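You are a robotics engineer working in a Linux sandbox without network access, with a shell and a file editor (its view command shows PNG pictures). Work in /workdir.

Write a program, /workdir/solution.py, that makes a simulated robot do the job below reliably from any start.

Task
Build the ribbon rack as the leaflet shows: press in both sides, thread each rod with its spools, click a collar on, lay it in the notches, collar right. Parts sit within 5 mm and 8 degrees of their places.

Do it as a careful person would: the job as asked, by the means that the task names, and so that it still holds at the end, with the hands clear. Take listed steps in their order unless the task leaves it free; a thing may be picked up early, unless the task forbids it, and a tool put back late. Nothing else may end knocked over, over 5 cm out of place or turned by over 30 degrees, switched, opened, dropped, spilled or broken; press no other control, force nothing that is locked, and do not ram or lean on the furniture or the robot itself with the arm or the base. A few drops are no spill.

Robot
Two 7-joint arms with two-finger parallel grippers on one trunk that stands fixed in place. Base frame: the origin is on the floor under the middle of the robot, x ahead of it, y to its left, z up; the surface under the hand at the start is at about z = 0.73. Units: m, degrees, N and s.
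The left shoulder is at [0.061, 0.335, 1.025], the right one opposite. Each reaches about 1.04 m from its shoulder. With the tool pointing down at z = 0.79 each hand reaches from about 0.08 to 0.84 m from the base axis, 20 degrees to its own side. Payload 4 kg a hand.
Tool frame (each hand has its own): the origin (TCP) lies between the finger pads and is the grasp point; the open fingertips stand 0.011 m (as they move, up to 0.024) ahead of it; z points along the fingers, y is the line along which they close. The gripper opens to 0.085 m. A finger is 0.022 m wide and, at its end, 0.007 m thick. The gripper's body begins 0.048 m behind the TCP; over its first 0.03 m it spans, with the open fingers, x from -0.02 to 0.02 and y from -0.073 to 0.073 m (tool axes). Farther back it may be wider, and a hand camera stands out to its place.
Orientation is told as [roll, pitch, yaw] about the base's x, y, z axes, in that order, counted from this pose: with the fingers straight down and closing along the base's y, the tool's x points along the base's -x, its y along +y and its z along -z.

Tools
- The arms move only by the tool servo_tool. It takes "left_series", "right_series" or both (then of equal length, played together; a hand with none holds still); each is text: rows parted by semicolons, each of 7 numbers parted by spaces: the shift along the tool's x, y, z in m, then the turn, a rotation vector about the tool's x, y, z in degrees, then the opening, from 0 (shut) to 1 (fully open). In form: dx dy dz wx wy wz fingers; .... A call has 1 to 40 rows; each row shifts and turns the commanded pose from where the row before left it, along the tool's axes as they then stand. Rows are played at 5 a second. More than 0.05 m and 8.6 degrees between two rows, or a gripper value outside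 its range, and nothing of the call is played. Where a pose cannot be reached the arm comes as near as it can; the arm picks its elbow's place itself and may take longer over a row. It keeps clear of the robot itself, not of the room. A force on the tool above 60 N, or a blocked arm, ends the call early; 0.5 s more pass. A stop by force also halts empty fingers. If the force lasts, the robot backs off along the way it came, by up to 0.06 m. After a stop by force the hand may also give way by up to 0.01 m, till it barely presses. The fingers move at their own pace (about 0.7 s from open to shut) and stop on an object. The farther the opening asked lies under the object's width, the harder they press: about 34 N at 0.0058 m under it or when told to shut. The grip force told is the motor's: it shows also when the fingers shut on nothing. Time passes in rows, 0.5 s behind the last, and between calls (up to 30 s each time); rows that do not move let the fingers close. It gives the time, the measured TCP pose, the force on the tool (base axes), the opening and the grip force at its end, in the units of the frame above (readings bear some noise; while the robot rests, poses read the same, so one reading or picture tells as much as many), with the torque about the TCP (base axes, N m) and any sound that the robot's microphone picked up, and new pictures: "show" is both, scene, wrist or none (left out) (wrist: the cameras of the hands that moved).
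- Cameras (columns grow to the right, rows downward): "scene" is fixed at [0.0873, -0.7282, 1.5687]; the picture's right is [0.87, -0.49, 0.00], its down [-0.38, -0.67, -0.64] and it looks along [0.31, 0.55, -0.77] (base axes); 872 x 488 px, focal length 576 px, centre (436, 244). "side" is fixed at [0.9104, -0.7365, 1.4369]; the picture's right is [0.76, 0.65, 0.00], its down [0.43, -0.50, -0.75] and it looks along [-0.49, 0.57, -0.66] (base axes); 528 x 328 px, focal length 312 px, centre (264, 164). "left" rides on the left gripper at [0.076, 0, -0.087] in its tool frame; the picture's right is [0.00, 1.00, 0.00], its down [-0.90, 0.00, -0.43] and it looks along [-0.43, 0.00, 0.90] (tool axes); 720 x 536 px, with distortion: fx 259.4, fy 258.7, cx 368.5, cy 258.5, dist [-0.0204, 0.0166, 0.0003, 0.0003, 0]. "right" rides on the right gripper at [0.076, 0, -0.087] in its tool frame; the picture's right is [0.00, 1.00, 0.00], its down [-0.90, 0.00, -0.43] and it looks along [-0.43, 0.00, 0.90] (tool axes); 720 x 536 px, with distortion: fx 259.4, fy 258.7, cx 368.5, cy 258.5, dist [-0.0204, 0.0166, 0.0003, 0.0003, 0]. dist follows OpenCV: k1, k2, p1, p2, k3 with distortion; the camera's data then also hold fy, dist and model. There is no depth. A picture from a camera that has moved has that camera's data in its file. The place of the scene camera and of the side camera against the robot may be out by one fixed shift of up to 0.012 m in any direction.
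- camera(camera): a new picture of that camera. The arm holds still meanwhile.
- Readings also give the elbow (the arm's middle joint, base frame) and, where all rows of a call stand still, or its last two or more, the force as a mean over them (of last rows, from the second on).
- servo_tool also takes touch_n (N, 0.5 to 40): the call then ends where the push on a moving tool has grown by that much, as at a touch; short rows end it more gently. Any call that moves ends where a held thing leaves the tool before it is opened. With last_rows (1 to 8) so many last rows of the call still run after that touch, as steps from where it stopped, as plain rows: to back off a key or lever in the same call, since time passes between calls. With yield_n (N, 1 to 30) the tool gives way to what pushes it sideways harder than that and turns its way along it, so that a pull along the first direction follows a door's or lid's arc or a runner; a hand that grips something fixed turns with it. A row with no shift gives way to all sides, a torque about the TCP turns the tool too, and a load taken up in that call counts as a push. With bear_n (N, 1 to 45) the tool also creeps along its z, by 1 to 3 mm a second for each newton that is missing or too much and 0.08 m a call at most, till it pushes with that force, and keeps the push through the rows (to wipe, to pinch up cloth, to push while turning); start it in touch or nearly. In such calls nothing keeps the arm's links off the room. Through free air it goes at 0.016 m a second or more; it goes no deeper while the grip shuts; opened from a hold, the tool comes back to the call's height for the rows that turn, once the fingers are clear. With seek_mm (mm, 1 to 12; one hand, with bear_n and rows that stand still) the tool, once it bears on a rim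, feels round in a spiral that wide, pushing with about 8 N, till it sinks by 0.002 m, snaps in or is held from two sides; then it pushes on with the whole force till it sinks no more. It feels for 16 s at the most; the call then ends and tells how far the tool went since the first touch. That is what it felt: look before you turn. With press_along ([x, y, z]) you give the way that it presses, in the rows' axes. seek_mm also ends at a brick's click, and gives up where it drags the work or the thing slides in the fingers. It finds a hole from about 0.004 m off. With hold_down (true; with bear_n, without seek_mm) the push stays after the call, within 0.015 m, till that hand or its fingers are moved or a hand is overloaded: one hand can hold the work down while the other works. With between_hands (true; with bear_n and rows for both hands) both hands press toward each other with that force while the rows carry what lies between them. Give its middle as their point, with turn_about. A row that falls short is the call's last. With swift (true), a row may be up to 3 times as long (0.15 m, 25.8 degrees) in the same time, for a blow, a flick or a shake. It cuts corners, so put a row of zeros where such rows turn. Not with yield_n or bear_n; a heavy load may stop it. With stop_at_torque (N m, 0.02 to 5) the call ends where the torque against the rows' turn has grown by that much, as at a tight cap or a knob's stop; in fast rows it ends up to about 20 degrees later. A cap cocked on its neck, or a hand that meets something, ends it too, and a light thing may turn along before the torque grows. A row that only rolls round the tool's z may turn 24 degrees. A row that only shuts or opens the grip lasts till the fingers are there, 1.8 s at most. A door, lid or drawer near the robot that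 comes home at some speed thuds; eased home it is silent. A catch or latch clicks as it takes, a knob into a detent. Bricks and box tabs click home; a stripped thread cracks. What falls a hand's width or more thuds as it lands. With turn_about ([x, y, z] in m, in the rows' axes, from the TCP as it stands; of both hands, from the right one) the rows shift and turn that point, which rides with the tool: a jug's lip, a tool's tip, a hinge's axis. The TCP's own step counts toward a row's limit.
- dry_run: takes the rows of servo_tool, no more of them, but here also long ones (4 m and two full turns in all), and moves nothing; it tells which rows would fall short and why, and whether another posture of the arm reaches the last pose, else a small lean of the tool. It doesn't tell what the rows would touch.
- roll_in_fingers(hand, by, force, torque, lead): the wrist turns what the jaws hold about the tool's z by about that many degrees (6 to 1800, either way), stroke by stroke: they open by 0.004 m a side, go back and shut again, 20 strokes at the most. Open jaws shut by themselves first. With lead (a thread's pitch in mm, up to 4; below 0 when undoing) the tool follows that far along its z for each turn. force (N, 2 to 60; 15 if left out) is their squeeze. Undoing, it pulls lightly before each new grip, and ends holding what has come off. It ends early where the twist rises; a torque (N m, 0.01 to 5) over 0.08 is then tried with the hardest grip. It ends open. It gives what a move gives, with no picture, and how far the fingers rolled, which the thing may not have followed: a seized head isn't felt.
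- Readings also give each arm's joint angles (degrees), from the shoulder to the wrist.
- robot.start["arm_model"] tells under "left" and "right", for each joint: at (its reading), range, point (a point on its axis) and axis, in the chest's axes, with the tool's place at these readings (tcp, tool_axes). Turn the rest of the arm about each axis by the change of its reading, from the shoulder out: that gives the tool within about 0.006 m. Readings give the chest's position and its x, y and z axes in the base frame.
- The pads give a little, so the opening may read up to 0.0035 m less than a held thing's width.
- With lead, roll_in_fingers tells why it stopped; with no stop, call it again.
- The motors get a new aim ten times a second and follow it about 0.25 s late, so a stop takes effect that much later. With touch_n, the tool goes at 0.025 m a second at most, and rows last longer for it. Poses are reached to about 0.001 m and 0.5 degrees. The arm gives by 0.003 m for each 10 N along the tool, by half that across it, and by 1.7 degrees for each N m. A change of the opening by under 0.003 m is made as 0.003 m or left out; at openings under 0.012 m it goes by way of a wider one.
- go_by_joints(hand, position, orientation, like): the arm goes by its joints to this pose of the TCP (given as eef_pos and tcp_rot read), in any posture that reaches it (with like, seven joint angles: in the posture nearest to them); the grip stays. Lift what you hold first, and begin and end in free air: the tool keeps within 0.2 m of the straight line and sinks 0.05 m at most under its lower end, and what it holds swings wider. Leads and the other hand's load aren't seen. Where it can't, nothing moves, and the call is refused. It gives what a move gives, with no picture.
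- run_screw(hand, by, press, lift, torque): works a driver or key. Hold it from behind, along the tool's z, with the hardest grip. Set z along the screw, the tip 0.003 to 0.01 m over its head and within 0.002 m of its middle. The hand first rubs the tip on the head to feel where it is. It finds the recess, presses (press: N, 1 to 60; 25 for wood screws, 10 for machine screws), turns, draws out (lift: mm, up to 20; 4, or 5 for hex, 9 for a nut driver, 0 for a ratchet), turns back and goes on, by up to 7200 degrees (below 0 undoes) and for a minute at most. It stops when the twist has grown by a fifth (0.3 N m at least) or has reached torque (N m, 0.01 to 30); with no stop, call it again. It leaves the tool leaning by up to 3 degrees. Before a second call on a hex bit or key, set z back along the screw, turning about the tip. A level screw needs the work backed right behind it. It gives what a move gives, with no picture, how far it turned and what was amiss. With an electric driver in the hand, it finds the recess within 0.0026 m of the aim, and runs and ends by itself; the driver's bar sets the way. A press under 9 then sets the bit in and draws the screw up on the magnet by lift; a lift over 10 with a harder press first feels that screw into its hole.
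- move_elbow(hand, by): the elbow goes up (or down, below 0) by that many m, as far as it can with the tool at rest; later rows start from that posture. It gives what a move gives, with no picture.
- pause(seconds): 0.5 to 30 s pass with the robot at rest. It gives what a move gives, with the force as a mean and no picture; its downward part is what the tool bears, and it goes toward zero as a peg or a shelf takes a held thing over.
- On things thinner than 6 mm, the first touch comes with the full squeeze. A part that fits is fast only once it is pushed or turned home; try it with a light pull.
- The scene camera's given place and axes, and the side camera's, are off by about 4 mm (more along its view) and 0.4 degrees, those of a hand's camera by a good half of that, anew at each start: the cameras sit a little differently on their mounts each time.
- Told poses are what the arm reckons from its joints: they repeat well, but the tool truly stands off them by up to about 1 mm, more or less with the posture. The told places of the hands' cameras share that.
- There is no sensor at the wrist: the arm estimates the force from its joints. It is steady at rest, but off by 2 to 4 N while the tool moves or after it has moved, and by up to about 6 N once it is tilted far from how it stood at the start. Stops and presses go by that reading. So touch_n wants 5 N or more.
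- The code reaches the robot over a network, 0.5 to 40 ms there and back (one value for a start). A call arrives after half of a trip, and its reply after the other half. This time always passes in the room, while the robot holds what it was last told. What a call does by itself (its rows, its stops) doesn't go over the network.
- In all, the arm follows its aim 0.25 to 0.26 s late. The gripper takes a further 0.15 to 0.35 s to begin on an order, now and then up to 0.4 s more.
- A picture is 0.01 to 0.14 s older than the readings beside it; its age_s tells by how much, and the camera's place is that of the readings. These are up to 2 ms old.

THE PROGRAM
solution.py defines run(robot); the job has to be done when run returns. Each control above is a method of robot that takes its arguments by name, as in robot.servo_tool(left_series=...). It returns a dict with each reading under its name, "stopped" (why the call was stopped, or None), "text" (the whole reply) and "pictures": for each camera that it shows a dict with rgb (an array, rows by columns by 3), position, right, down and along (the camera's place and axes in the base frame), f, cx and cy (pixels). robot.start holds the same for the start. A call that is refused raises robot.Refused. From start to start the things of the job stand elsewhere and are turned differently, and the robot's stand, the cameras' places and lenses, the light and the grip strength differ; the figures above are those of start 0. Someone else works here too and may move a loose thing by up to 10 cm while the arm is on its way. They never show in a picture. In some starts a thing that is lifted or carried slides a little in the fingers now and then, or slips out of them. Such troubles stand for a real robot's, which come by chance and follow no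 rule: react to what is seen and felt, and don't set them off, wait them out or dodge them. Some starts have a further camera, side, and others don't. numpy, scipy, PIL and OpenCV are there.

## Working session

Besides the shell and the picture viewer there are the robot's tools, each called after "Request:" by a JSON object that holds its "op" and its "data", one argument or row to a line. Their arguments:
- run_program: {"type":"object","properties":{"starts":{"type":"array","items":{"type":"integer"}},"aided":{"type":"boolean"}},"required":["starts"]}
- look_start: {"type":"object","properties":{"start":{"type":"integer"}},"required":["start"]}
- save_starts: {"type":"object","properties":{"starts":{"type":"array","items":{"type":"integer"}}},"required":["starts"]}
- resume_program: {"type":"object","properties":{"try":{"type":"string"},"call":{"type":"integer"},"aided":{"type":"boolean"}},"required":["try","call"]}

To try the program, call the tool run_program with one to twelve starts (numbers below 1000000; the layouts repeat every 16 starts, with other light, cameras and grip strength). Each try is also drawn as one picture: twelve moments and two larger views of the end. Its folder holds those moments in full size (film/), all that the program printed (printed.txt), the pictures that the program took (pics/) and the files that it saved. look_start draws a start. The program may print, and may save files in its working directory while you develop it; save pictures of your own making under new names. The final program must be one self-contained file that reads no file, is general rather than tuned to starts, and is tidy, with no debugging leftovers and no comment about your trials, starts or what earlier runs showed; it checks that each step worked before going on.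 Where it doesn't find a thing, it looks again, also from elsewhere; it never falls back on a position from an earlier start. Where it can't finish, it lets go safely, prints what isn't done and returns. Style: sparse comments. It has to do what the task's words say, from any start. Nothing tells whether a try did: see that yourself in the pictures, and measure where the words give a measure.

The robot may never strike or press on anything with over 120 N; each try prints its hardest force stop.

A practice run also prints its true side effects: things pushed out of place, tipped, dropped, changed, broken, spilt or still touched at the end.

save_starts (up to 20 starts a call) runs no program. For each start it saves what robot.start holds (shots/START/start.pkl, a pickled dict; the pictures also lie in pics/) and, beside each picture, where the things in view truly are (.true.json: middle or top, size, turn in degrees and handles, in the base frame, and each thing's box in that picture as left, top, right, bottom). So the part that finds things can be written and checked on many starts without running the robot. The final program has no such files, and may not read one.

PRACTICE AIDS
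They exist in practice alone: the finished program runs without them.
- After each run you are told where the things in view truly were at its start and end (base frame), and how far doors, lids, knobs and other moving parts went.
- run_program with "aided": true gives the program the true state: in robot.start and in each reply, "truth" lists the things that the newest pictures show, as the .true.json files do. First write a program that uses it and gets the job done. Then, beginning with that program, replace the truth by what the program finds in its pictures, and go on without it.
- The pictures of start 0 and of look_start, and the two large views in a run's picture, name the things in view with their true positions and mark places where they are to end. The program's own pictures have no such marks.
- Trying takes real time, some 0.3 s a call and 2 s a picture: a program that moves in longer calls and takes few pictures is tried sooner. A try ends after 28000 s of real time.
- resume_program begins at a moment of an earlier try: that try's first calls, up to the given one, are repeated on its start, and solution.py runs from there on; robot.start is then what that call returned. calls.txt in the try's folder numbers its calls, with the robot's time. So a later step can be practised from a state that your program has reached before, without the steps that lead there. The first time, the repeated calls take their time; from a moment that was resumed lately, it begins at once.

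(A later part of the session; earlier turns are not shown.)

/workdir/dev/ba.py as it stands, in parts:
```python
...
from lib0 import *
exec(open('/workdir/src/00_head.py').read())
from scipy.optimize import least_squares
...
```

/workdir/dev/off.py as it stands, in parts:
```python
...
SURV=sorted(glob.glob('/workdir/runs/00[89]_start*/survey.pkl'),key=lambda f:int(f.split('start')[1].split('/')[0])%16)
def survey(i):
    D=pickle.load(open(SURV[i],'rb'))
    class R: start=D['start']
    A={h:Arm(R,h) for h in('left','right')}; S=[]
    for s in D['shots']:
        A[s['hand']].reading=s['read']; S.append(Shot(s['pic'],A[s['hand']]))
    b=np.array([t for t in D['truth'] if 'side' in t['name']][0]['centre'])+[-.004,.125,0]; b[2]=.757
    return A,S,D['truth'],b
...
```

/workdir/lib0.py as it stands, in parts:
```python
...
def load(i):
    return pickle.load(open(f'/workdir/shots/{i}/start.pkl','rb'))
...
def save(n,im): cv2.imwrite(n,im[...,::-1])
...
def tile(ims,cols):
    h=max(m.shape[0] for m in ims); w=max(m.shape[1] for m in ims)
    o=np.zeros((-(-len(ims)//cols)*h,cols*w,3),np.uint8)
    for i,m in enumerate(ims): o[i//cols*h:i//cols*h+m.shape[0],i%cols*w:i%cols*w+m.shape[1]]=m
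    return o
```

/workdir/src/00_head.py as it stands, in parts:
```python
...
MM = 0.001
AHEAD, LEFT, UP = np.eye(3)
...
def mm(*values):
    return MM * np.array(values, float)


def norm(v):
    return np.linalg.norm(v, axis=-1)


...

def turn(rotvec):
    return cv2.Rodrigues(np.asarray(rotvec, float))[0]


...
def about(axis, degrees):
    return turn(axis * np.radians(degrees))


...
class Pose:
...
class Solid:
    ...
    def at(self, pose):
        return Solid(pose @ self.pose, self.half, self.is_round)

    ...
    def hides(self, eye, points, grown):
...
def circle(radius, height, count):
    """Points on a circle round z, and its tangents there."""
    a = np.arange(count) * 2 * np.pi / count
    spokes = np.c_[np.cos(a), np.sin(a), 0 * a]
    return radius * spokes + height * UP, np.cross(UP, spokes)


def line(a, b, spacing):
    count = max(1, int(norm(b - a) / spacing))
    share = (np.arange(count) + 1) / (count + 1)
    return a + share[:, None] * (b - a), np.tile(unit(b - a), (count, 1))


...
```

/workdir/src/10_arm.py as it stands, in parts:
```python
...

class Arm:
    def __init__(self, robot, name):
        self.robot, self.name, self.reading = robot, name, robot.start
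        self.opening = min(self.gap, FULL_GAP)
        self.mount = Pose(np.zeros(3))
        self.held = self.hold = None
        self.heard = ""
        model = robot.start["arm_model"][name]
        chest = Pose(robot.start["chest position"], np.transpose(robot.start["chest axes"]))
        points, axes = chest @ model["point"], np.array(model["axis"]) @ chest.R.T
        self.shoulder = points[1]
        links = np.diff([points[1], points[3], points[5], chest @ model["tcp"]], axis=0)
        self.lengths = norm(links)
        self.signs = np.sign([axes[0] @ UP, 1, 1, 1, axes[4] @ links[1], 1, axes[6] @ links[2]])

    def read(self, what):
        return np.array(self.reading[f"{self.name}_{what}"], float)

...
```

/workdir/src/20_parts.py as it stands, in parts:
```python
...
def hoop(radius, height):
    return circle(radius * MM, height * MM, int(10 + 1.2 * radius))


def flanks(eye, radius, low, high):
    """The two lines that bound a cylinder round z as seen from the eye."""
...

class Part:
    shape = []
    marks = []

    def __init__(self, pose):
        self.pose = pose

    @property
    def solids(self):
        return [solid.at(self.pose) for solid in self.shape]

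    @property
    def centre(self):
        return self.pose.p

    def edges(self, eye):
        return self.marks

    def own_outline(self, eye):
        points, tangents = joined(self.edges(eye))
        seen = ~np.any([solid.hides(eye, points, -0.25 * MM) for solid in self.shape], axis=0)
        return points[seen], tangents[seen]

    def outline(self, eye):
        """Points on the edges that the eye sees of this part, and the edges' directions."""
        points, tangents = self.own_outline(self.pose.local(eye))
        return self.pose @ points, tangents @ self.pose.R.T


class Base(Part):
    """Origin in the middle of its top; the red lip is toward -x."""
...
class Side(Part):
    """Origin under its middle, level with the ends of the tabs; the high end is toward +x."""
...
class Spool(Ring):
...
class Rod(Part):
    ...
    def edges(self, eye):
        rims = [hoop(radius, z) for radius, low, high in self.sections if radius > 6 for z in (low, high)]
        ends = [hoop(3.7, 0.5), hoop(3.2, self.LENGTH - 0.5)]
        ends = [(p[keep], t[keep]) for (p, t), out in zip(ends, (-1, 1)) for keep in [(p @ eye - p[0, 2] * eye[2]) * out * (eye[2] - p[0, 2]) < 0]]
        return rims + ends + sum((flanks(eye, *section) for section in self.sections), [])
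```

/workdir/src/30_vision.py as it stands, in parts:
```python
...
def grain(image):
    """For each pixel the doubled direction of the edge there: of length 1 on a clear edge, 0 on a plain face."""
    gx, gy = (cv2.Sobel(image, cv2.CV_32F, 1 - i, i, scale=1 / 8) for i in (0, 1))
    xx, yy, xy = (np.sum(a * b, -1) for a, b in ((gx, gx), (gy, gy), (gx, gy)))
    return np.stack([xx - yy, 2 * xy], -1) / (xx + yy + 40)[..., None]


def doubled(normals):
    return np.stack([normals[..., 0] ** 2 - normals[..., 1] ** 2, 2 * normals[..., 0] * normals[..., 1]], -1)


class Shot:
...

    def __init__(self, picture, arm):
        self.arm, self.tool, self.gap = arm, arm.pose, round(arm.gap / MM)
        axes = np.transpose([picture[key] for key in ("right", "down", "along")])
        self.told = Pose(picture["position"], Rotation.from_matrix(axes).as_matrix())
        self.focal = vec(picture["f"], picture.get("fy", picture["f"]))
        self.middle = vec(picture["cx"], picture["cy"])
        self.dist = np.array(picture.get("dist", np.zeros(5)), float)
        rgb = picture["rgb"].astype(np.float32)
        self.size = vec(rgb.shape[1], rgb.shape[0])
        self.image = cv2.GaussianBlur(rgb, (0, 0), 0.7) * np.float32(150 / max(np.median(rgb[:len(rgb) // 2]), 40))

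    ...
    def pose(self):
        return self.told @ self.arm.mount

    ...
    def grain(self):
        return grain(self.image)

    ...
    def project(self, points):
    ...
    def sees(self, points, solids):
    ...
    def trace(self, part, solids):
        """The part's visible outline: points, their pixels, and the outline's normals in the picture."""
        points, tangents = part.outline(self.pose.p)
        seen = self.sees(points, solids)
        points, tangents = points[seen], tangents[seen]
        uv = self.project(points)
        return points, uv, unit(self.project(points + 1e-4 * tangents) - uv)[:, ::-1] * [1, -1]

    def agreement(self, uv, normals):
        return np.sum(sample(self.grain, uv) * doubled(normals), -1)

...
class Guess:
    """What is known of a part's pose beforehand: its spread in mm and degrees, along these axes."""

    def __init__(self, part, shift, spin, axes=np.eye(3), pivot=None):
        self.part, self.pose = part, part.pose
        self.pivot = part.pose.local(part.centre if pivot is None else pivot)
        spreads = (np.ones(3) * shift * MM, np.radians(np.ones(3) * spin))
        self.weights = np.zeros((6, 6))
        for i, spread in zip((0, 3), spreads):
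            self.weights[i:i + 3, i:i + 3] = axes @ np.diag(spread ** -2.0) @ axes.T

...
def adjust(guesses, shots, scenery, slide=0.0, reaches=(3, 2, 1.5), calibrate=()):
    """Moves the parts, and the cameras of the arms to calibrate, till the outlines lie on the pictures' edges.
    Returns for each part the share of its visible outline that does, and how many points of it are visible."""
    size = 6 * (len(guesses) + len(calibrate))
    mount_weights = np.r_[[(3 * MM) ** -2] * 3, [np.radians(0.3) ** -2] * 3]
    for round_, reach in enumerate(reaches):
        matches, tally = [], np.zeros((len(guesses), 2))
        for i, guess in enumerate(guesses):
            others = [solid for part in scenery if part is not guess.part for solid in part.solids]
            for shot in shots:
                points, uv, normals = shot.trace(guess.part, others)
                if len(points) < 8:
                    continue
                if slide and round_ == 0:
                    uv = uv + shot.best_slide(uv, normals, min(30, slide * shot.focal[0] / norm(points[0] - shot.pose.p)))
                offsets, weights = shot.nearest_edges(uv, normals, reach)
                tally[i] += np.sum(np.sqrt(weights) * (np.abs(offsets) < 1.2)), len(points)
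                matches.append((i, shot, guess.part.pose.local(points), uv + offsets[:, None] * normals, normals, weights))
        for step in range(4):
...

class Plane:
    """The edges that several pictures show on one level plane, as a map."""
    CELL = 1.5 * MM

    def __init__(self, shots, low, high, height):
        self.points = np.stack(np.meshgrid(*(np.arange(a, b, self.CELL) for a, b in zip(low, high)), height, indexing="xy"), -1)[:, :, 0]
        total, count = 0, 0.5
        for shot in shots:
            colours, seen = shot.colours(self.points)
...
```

View /workdir/v/m.png

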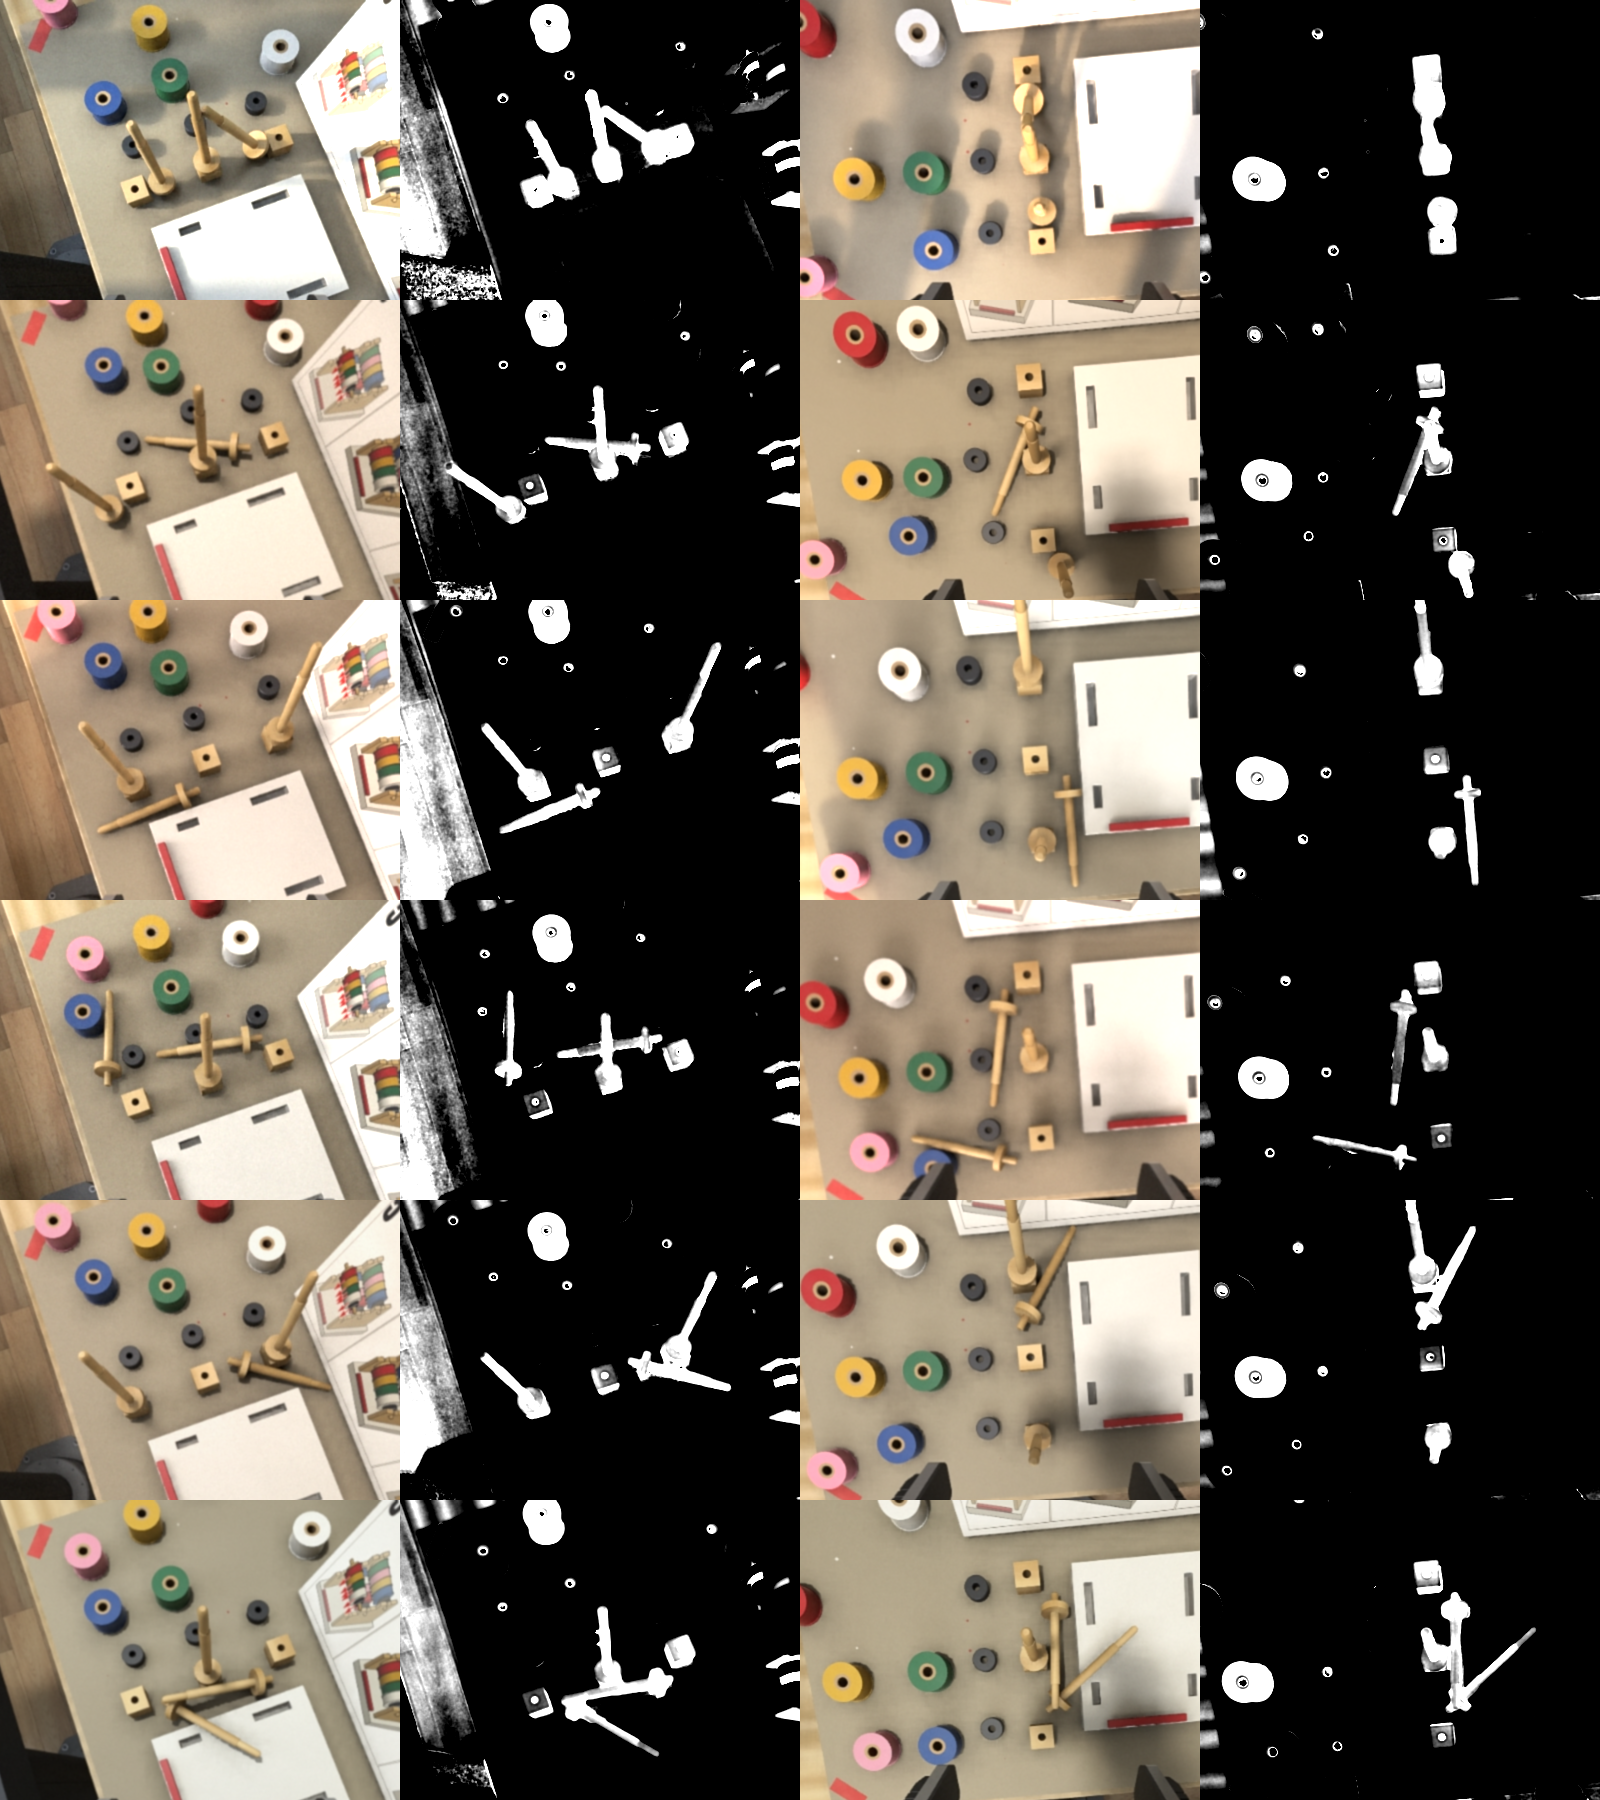

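```bash
cd /workdir && python3 - <<'E'
import re
p='src/20_parts.py'; s=open(p).read()
s=s.replace('''        ends = [hoop(3.7, 0.5), hoop(3.2, self.LENGTH - 0.5)]
        ends = [(p[keep], t[keep]) for (p, t), out in zip(ends, (-1, 1)) for keep in [(p @ eye - p[0, 2] * eye[2]) * out * (eye[2] - p[0, 2]) < 0]]
        return rims + ends + sum((flanks(eye, *section) for section in self.sections), [])
''','''        ends = [end_arc(eye, 3.7, 0.5, -1), end_arc(eye, 3.2, self.LENGTH - 0.5, 1)]
        return rims + ends + sum((flanks(eye, *section) for section in self.sections), [])


class Pads(Part):
    """The edges of the fully open finger pads, in the tool frame."""
    marks = [line(mm(*a) * [1, side, 1], mm(*b) * [1, side, 1], 1.5 * MM) for side in (-1, 1) for a, b in (
        ((-11, 42.6, -25), (-11, 42.6, 5)), ((-6, 42.6, 10.8), (7, 42.6, 10.8)), ((11, 43.7, -26), (11, 43.7, 4)),
        ((11, 49.3, -26), (11, 49.3, 5)), ((11, 44, -27), (11, 49, -27)), ((11, 42.5, 7.7), (11, 48, 7.7)))]
''')
s=s.replace('''class Part:
''','''def end_arc(eye, radius, height, outward):
    """The half of a rounded end's rim that stands against the background."""
    points, tangents = hoop(radius, height)
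    keep = points[:, :2] @ eye[:2] * outward * (eye[2] - height * MM) < 0
    return points[keep], tangents[keep]


class Part:
''',1)
s=s.replace('''        seen = ~np.any([solid.hides(eye, points, -0.25 * MM) for solid in self.shape], axis=0)
''','''        seen = np.ones(len(points), bool)
        for solid in self.shape:
            seen &= ~solid.hides(eye, points, -0.25 * MM)
''')
open(p,'w').write(s)

p='src/10_arm.py'; s=open(p).read()
s=s.replace('''        self.mount = Pose(np.zeros(3))
''','''        self.lens = self.pose.inv @ camera_pose(robot.start["pictures"][name])
        self.mount = Pose(np.zeros(3))
''')
s=s.replace('''class Arm:
''','''def camera_pose(picture):
    axes = np.transpose([picture[key] for key in ("right", "down", "along")])
    return Pose(picture["position"], Rotation.from_matrix(axes).as_matrix())


class Arm:
''')
open(p,'w').write(s)

p='src/30_vision.py'; s=open(p).read()
a=s.index('    def __init__(self, picture, arm):'); b=s.index('        self.focal =')
s=s[:a]+'''    def __init__(self, picture, arm):
        self.arm, self.gap = arm, round(arm.gap / MM)
        self.told = camera_pose(picture)
        self.tool = self.told @ arm.lens.inv
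'''+s[b:]
s=s.replace('''        seen = self.sees(points, solids)
''','''        seen = isinstance(part, Pads) | self.sees(points, solids)
''')
s=s.replace('''    def __init__(self, part, shift, spin, axes=np.eye(3), pivot=None):
        self.part, self.pose = part, part.pose
''','''    def __init__(self, part, shift, spin, axes=np.eye(3), pivot=None, shots=None):
        self.part, self.pose, self.shots = part, part.pose, shots
''')
s=s.replace("            for shot in shots:\n                points, uv, normals = shot.trace","            for shot in guess.shots or shots:\n                points, uv, normals = shot.trace")
s=s[:s.index('class Plane:')]+'''def calibrate_on_pads(arm, shots):
    """Finds where the camera sits on the hand from its view of the open fingers."""
    fits = []
    for shot in shots:
        pads = Pads(shot.tool)
        support = adjust([Guess(pads, 5, 0.001)], [shot], [], 7 * MM, (6, 4, 3, 2))[0][0]
        fits.append((support, (shot.tool.p - pads.pose.p) @ shot.pose.R))
    best = max(support for support, _ in fits)
    arm.mount = arm.mount @ Pose(np.median([shift for support, shift in fits if support > 0.85 * best], axis=0))


def best_shift(part, shots, scenery, shifts):
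    """Of these shifts, the one that lays the part's outline best on the pictures' edges, and how well."""
    solids = [solid for other in scenery if other is not part for solid in other.solids]
    total, count = np.zeros(len(shifts)), 20
    for shot in shots:
        points, _, normals = shot.trace(part, solids)
        if len(points):
            total += shot.agreement(shot.project(points + shifts[:, None]), normals).sum(1)
            count += len(points)
    return total.max() / count, shifts[total.argmax()]


class Chart:
    """The edges that several pictures show on level planes over a stretch of the table."""
    CELL = 1.5 * MM

    def __init__(self, shots, low, high):
        self.shots, self.levels = shots, {}
        self.points = grid(*(np.arange(a, b, self.CELL) for a, b in zip(low[:2], high)), [0])[:, :, 0]

    def level(self, height):
        if height not in self.levels:
            total, count = 0, 0.5
            for shot in self.shots:
                colours, seen = shot.colours(self.points + height * MM * UP)
                total, count = total + grain(colours) * seen[..., None], count + seen[..., None]
            self.levels[height] = np.float32(total / count)
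        return self.levels[height]

    def match(self, points, tangents):
        cells, heights = np.round(points[:, :2] / self.CELL).astype(int), np.round(points[:, 2] / MM / 2) * 2
        middle, total = np.abs(cells).max(), 0
        for height in set(heights):
            here, kernel = heights == height, np.zeros((2 * middle + 1, 2 * middle + 1, 2), np.float32)
            np.add.at(kernel, tuple((cells[here] + middle).T), -doubled(tangents[here, 1::-1]) / len(cells))
            for i in (0, 1):
                total = total + cv2.filter2D(self.level(height)[..., i], -1, kernel[..., i], borderType=cv2.BORDER_CONSTANT)
        return total

    def candidates(self, part, yaws, count, apart):
        """The best places, as (score, pose), for a part that rests as it does now over the origin."""
        points, tangents = part.outline(10 * UP)
        top = np.abs(tangents[:, 2]) < 0.4
        for solid in part.solids:
            top &= ~solid.hides(10 * UP, points + MM * UP, 0.3 * MM)
        spins = [about(UP, yaw) for yaw in yaws]
        scores = np.array([self.match(points[top] @ spin.T, tangents[top] @ spin.T) for spin in spins])
        best, found = scores.max(0), []
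        for _ in range(count):
            cell = np.unravel_index(best.argmax(), best.shape)
            found.append((best[cell], Pose(self.points[cell], spins[scores[:, cell[0], cell[1]].argmax()]) @ part.pose))
            best[norm(self.points - self.points[cell]) < apart] = -1
        return found
'''
open(p,'w').write(s)
p='src/00_head.py'; s=open(p).read()
s=s.replace('''def turn(rotvec):''','''def grid(*axes):
    return np.stack(np.meshgrid(*axes, indexing="ij"), -1)


def turn(rotvec):''')
open(p,'w').write(s)
s=open('dev/off.py').read()
s=s.replace("    class R: start=D['start']\n","""    class R: start=dict(D['start'],pictures={})
    from lib0 import load
    n=int(SURV[i].split('start')[1].split('/')[0]); R.start['pictures']=load(n)['pictures']
""")
open('dev/off.py','w').write(s)
E
cat > /tmp/a.py <<'E'
exec(open('/workdir/dev/off.py').read())
for i in range(16):
    t0=time.time()
    A,S,T,b=survey(i)
    for a in A.values(): calibrate_on_pads(a,[s for s in S if s.arm is a])
    t1=time.time()
    c=Chart(S[:1],(.25,-.45),(.95,.35)).candidates(Base(Pose([0,0,.755])),range(-24,25,3),2,.05)
    base=Base(c[0][1])
    sup=adjust([Guess(base,8,2)],S,[],.008)
    t2=time.time()
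    ch=Chart(S[:5],b+[-.2,-.35,0],b+[.2,.1,0])
    sd=ch.candidates(Side(Pose([0,0,base.pose.p[2]-.018])),range(-6,7,3),4,.025)
    print(i,'%.2f %.2f'%(c[0][0],c[1][0]),(base.pose.p-b)*1e3,sup[0],[('%.2f'%s,((p.p-b)*1e3).round()) for s,p in sd],'t %.1f %.1f %.1f'%(t1-t0,t2-t1,time.time()-t2))
E
python3 /tmp/a.py | sed 's/array//g'
```

```text
0 0.66 0.30 [-1.21 -0.66 -2.59] [0.82] [('0.48', ([   4., -126.,  -21.])), ('0.47', ([   4., -176.,  -21.])), ('0.18', ([ -59., -122.,  -21.])), ('0.16', ([142.,  36., -21.]))] t 0.5 0.4 0.8
1 0.65 0.25 [1.51 1.3  0.45] [0.78] [('0.51', ([   3., -173.,  -18.])), ('0.47', ([   3., -122.,  -18.])), ('0.18', ([114., -98., -18.])), ('0.17', ([  66., -126.,  -18.]))] t 0.5 0.4 0.8
2 0.65 0.30 [ 0.16  1.71 -1.14] [0.86] [('0.55', ([   4., -174.,  -19.])), ('0.52', ([   4., -123.,  -19.])), ('0.20', ([ -59., -122.,  -19.])), ('0.19', ([  43., -123.,  -19.]))] t 0.5 0.4 0.8
3 0.65 0.26 [0.4  0.66 3.09] [0.65] [('0.44', ([   3., -171.,  -15.])), ('0.43', ([   3., -122.,  -15.])), ('0.20', ([  66., -125.,  -15.])), ('0.18', ([ 111., -114.,  -15.]))] t 0.5 0.4 0.9
4 0.65 0.25 [ 0.16  0.07 -1.05] [0.85] [('0.48', ([   4., -125.,  -19.])), ('0.46', ([   4., -176.,  -19.])), ('0.23', ([ -59., -170.,  -19.])), ('0.21', ([ -59., -123.,  -19.]))] t 0.5 0.4 0.8
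5 0.65 0.27 [-1.12  0.93 -2.99] [0.83] [('0.52', ([   4., -125.,  -21.])), ('0.49', ([   4., -176.,  -21.])), ('0.21', ([ -60., -120.,  -21.])), ('0.17', ([141.,  33., -21.]))] t 0.5 0.4 0.9
6 0.64 0.25 [-0.84  0.45 -1.14] [0.75] [('0.44', ([   6., -125.,  -19.])), ('0.41', ([   6., -176.,  -19.])), ('0.22', ([139.,  31., -19.])), ('0.21', ([118., -99., -19.]))] t 0.4 0.4 0.9
7 0.66 0.29 [-0.76  0.31  1.89] [0.85] [('0.47', ([   3., -173.,  -16.])), ('0.43', ([   3., -123.,  -16.])), ('0.17', ([ 112., -107.,  -16.])), ('0.17', ([136.,  33., -16.]))] t 0.5 0.5 0.9
8 0.66 0.28 [-0.14  0.5   1.85] [0.73] [('0.53', ([   4., -123.,  -16.])), ('0.51', ([   4., -174.,  -16.])), ('0.20', ([ 117., -101.,  -16.])), ('0.19', ([ -33., -123.,  -16.]))] t 0.5 0.4 0.8
9 0.66 0.31 [-1.03  1.24  0.12] [0.8] [('0.47', ([   4., -173.,  -18.])), ('0.46', ([   4., -122.,  -18.])), ('0.21', ([ 117., -107.,  -18.])), ('0.20', ([ 192., -116.,  -18.]))] t 0.4 0.4 0.8
10 0.65 0.29 [-0.01  0.62  1.63] [0.74] [('0.53', ([   6., -123.,  -16.])), ('0.53', ([   6., -173.,  -16.])), ('0.18', ([ -32., -123.,  -16.])), ('0.18', ([ -32., -174.,  -16.]))] t 0.4 0.4 0.8
11 0.66 0.27 [-0.62  0.47 -1.15] [0.95] [('0.54', ([   4., -125.,  -19.])), ('0.51', ([   4., -176.,  -19.])), ('0.23', ([ -59., -120.,  -19.])), ('0.21', ([ -59., -168.,  -19.]))] t 0.4 0.4 0.7
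12 0.65 0.28 [-0.98  0.38 -2.4 ] [0.74] [('0.58', ([   3., -125.,  -20.])), ('0.54', ([   3., -174.,  -20.])), ('0.25', ([  40., -125.,  -20.])), ('0.20', ([ 192., -119.,  -20.]))] t 0.4 0.4 0.8
13 0.66 0.26 [0.68 0.1  1.06] [0.77] [('0.49', ([   3., -171.,  -17.])), ('0.48', ([   4., -123.,  -17.])), ('0.19', ([ 192., -105.,  -17.])), ('0.19', ([  70., -128.,  -17.]))] t 0.4 0.4 0.8
14 0.63 0.28 [ 0.3  -0.79  2.49] [0.73] [('0.49', ([   4., -123.,  -16.])), ('0.48', ([   4., -174.,  -16.])), ('0.21', ([ -33., -123.,  -16.])), ('0.20', ([ -33., -174.,  -16.]))] t 0.4 0.4 0.8
15 0.66 0.27 [-0.35 -0.89  1.32] [0.81] [('0.51', ([   4., -174.,  -17.])), ('0.50', ([   4., -125.,  -17.])), ('0.19', ([ 192., -107.,  -17.])), ('0.19', ([  70., -128.,  -17.]))] t 0.4 0.4 0.8
```

```bash
cd /workdir && cat > /tmp/a.py <<'E'
exec(open('/workdir/dev/off.py').read())
for i in range(16):
    A,S,T,b=survey(i)
    for a in A.values(): calibrate_on_pads(a,[s for s in S if s.arm is a])
    m0=[a.mount.p*1e3 for a in A.values()]
    c=Chart(S[:1],(.25,-.45),(.95,.35)).candidates(Base(Pose([0,0,.755])),range(-24,25,3),2,.05)
    base=Base(c[0][1])
    sup=adjust([Guess(base,8,2)],S,[],.008)
    sp=[t for t in T if 'ribbon' in t['name']]
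    P=[Spool(Pose(np.r_[t['centre'][:2],base.pose.p[2]-.007])) for t in sp]
    G=[Guess(p,3,1) for p in P+[base]]+[Guess(Pads(s.tool),.2,.2,shots=[s]) for s in S]
    sup=adjust(G,S,P+[base],.004,(3,3,2,1.5),list(A.values()))[0]
    e=np.array([p.centre-t['centre'] for p,t in zip(P,sp)])*1e3
    print(i,set(t['centre'][2] for t in sp),(base.pose.p-b)*1e3,e.mean(0),e.std(0),'%.2f %.2f'%(sup[:len(P)].min(),sup[len(P)+1:].mean()),*[a.mount.p*1e3-m for a,m in zip(A.values(),m0)],'%.2f'%((S[0].tool.p-A['right'].pose.p)[2]*0))
E
python3 /tmp/a.py | sed 's/array//g'
```

```text
0 {0.75} [-1.03 -0.3  -0.59] [-0.68 -0.5  -0.41] [1.56 0.71 0.58] 0.67 0.88 [-0.41 -0.3   0.05] [-0.15  0.5  -0.26] 0.00
1 {0.75} [ 0.54  0.86 -0.98] [ 0.49  0.77 -0.62] [1.31 0.32 0.24] 0.67 0.87 [-0.06  0.02  0.36] [-0.15 -0.17  0.01] 0.00
2 {0.75} [-0.48  0.55 -0.46] [-0.22  0.63 -0.7 ] [1.   0.7  0.22] 0.54 0.87 [-0.12  0.19 -0.7 ] [-1.18  0.27  0.05] 0.00
3 {0.75} [ 0.69 -0.15 -0.02] [0.11 0.76 0.59] [1.55 1.71 1.67] 0.64 0.84 [0.5  0.16 0.28] [ 0.23  0.14 -0.44] 0.00
4 {0.75} [-0.76  0.16 -0.39] [-0.56  0.14 -0.47] [0.56 0.41 0.39] 0.65 0.88 [ 0.35  0.09 -0.1 ] [-0.27 -0.15 -0.05] 0.00
5 {0.75} [-0.46  0.34 -0.42] [-0.17  0.79 -0.9 ] [0.62 1.13 0.93] 0.73 0.88 [-0.2  -0.04  0.24] [-0.14  0.13 -0.05] 0.00
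6 {0.75} [-0.83 -0.35  0.66] [-0.08 -0.42 -0.07] [0.5  0.25 0.33] 0.64 0.87 [-0.34  0.26 -0.06] [ 0.19  0.06 -0.14] 0.00
7 {0.75} [-0.27  0.3  -0.43] [ 0.12  0.12 -0.58] [0.52 0.25 0.37] 0.67 0.86 [-0.01 -0.32  0.17] [0.17 0.01 0.03] 0.00
8 {0.75} [-0.69  1.14 -0.33] [-0.39  1.15  0.29] [1.48 0.49 0.51] 0.63 0.89 [-0.09  0.37 -0.28] [-0.59 -0.3   0.17] 0.00
9 {0.75} [-0.66  0.15 -0.01] [-0.41 -0.33 -0.09] [0.45 1.02 0.61] 0.69 0.87 [-0.84  0.05 -0.43] [0.12 0.12 0.11] 0.00
10 {0.75} [-0.01 -0.57  0.6 ] [ 0.42 -0.73  0.31] [0.36 0.62 0.25] 0.68 0.85 [ 0.54  0.06 -0.09] [ 0.06 -0.08  0.03] 0.00
11 {0.75, 0.749} [-0.49  0.6  -0.49] [ 0.09  1.1  -0.54] [0.5  1.   1.12] 0.37 0.86 [ 0.45 -0.31  0.12] [-0.18  0.42  0.06] 0.00
12 {0.75} [-0.97  0.77 -1.43] [-1.27  1.06 -1.47] [0.19 0.26 0.81] 0.62 0.91 [ 0.26 -0.33  0.47] [ 0.1  -0.22  0.12] 0.00
13 {0.75, 0.748} [ 1.53  0.61 -0.76] [ 1.8   0.67 -0.4 ] [0.45 1.02 1.12] 0.31 0.87 [0.94 0.17 0.06] [ 0.37  0.21 -0.07] 0.00
14 {0.75} [0.04 0.05 0.01] [-0.13  0.36 -0.11] [0.33 1.31 0.88] 0.60 0.87 [ 0.38 -0.35  0.18] [ 0.32 -0.54  0.17] 0.00
15 {0.75} [-1.    0.22  0.53] [-0.59  0.12  0.05] [0.58 0.7  0.7 ] 0.66 0.89 [ 0.66 -0.27  0.06] [ 0.51 -0.12 -0.15] 0.00
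```

```bash
cd /workdir && cat > /tmp/a.py <<'E'
exec(open('/workdir/dev/off.py').read())
F={};L={};ims=[]
rows=[['green','pink','gold','blue'],['blue','white','pink','red'],['red','gold','green','white']]
for i in range(16):
    A,S,T,b=survey(i)
    for a in A.values(): calibrate_on_pads(a,[s for s in S if s.arm is a])
    kit=Pose(b-.018*UP)
    g=kit@grid(np.arange(-.18,.15,.01),np.r_[np.arange(-.42,-.2,.01),np.arange(.1,.42,.01)],[0]).reshape(-1,3)
    tint=[]
    for s in S:
        c,seen=s.colours(g); tint.append(np.median(c[seen],0))
    for t in T:
        if 'ribbon' not in t['name']: continue
        P=circle(.017,.011,16)[0]+t['centre']; C=[]
        for s,m in zip(S,tint):
            c,seen=s.colours(P); C+=list(c[seen]/m)
        c=np.median(C,0); F.setdefault(t['name'].split()[0],[]).append(np.r_[c/c.max(),c.max()])
    leaf=kit@Pose([.155,0,0],np.array([-LEFT,about(LEFT,30)@UP,np.cross(-LEFT,about(LEFT,30)@UP)]).T)
    s=S[0] if i%2 else S[3]; m=tint[0 if i%2 else 3]
    im,seen=s.colours(leaf@grid(np.arange(.06,.2,.0005),np.arange(.14,-.01,-.0005),[0])[:,:,0].transpose(1,0,2))
    im=np.clip(im*.8,0,255).astype(np.uint8)
    for r,v in zip(rows,(99,67,35)):
        for n,u in zip(r,(109,121,133,144)):
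            c,seen=s.colours(leaf@(grid([u-1.5,u,u+1.5],[v-4,v,v+4],[0]).reshape(-1,3)*MM)); 
            if seen.all(): c=np.median(c,0)/m; L.setdefault(n,[]).append(np.r_[c/c.max(),c.max()])
            cv2.circle(im,(int((u-60)*2),int((140-v)*2)),2,(0,255,255),-1)
    ims.append(im)
save('v/m.png',tile(ims,6))
for D in F,L:
  for k,v in sorted(D.items()): print(k,np.median(v,0),np.min(v,0),np.max(v,0))
E
python3 /tmp/a.py | sed 's/array//g'
```

```text
blue [0.36 0.54 1.   1.15] [0.3  0.49 1.   0.96] [0.47 0.61 1.   1.42]
gold [1.   0.88 0.43 1.33] [1.   0.85 0.37 1.08] [1.   0.9  0.49 1.54]
green [0.52 1.   0.86 0.76] [0.44 1.   0.81 0.6 ] [0.59 1.   0.91 0.98]
pink [1.   0.72 0.95 1.56] [0.96 0.67 0.86 1.12] [1.   0.77 1.   1.97]
red [1.   0.36 0.43 1.17] [1.   0.29 0.36 0.98] [1.   0.41 0.51 1.59]
white [0.81 0.88 1.   1.99] [0.76 0.84 1.   1.71] [0.86 0.91 1.   2.39]
blue [0.39 0.54 1.   1.12] [0.34 0.51 1.   0.7 ] [0.49 0.63 1.   1.4 ]
gold [1.   0.87 0.48 1.19] [1.   0.83 0.42 0.82] [1.   0.98 0.71 1.66]
green [0.58 1.   0.88 0.69] [0.53 0.96 0.83 0.55] [0.82 1.   1.   1.2 ]
pink [1.   0.69 0.89 1.36] [1.   0.62 0.78 1.03] [1.   0.73 1.   1.97]
red [1.   0.41 0.48 1.02] [1.   0.38 0.44 0.69] [1.   0.52 0.61 1.38]
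white [0.85 0.91 1.   1.59] [0.76 0.84 1.   0.88] [0.9  0.94 1.   2.4 ]
```

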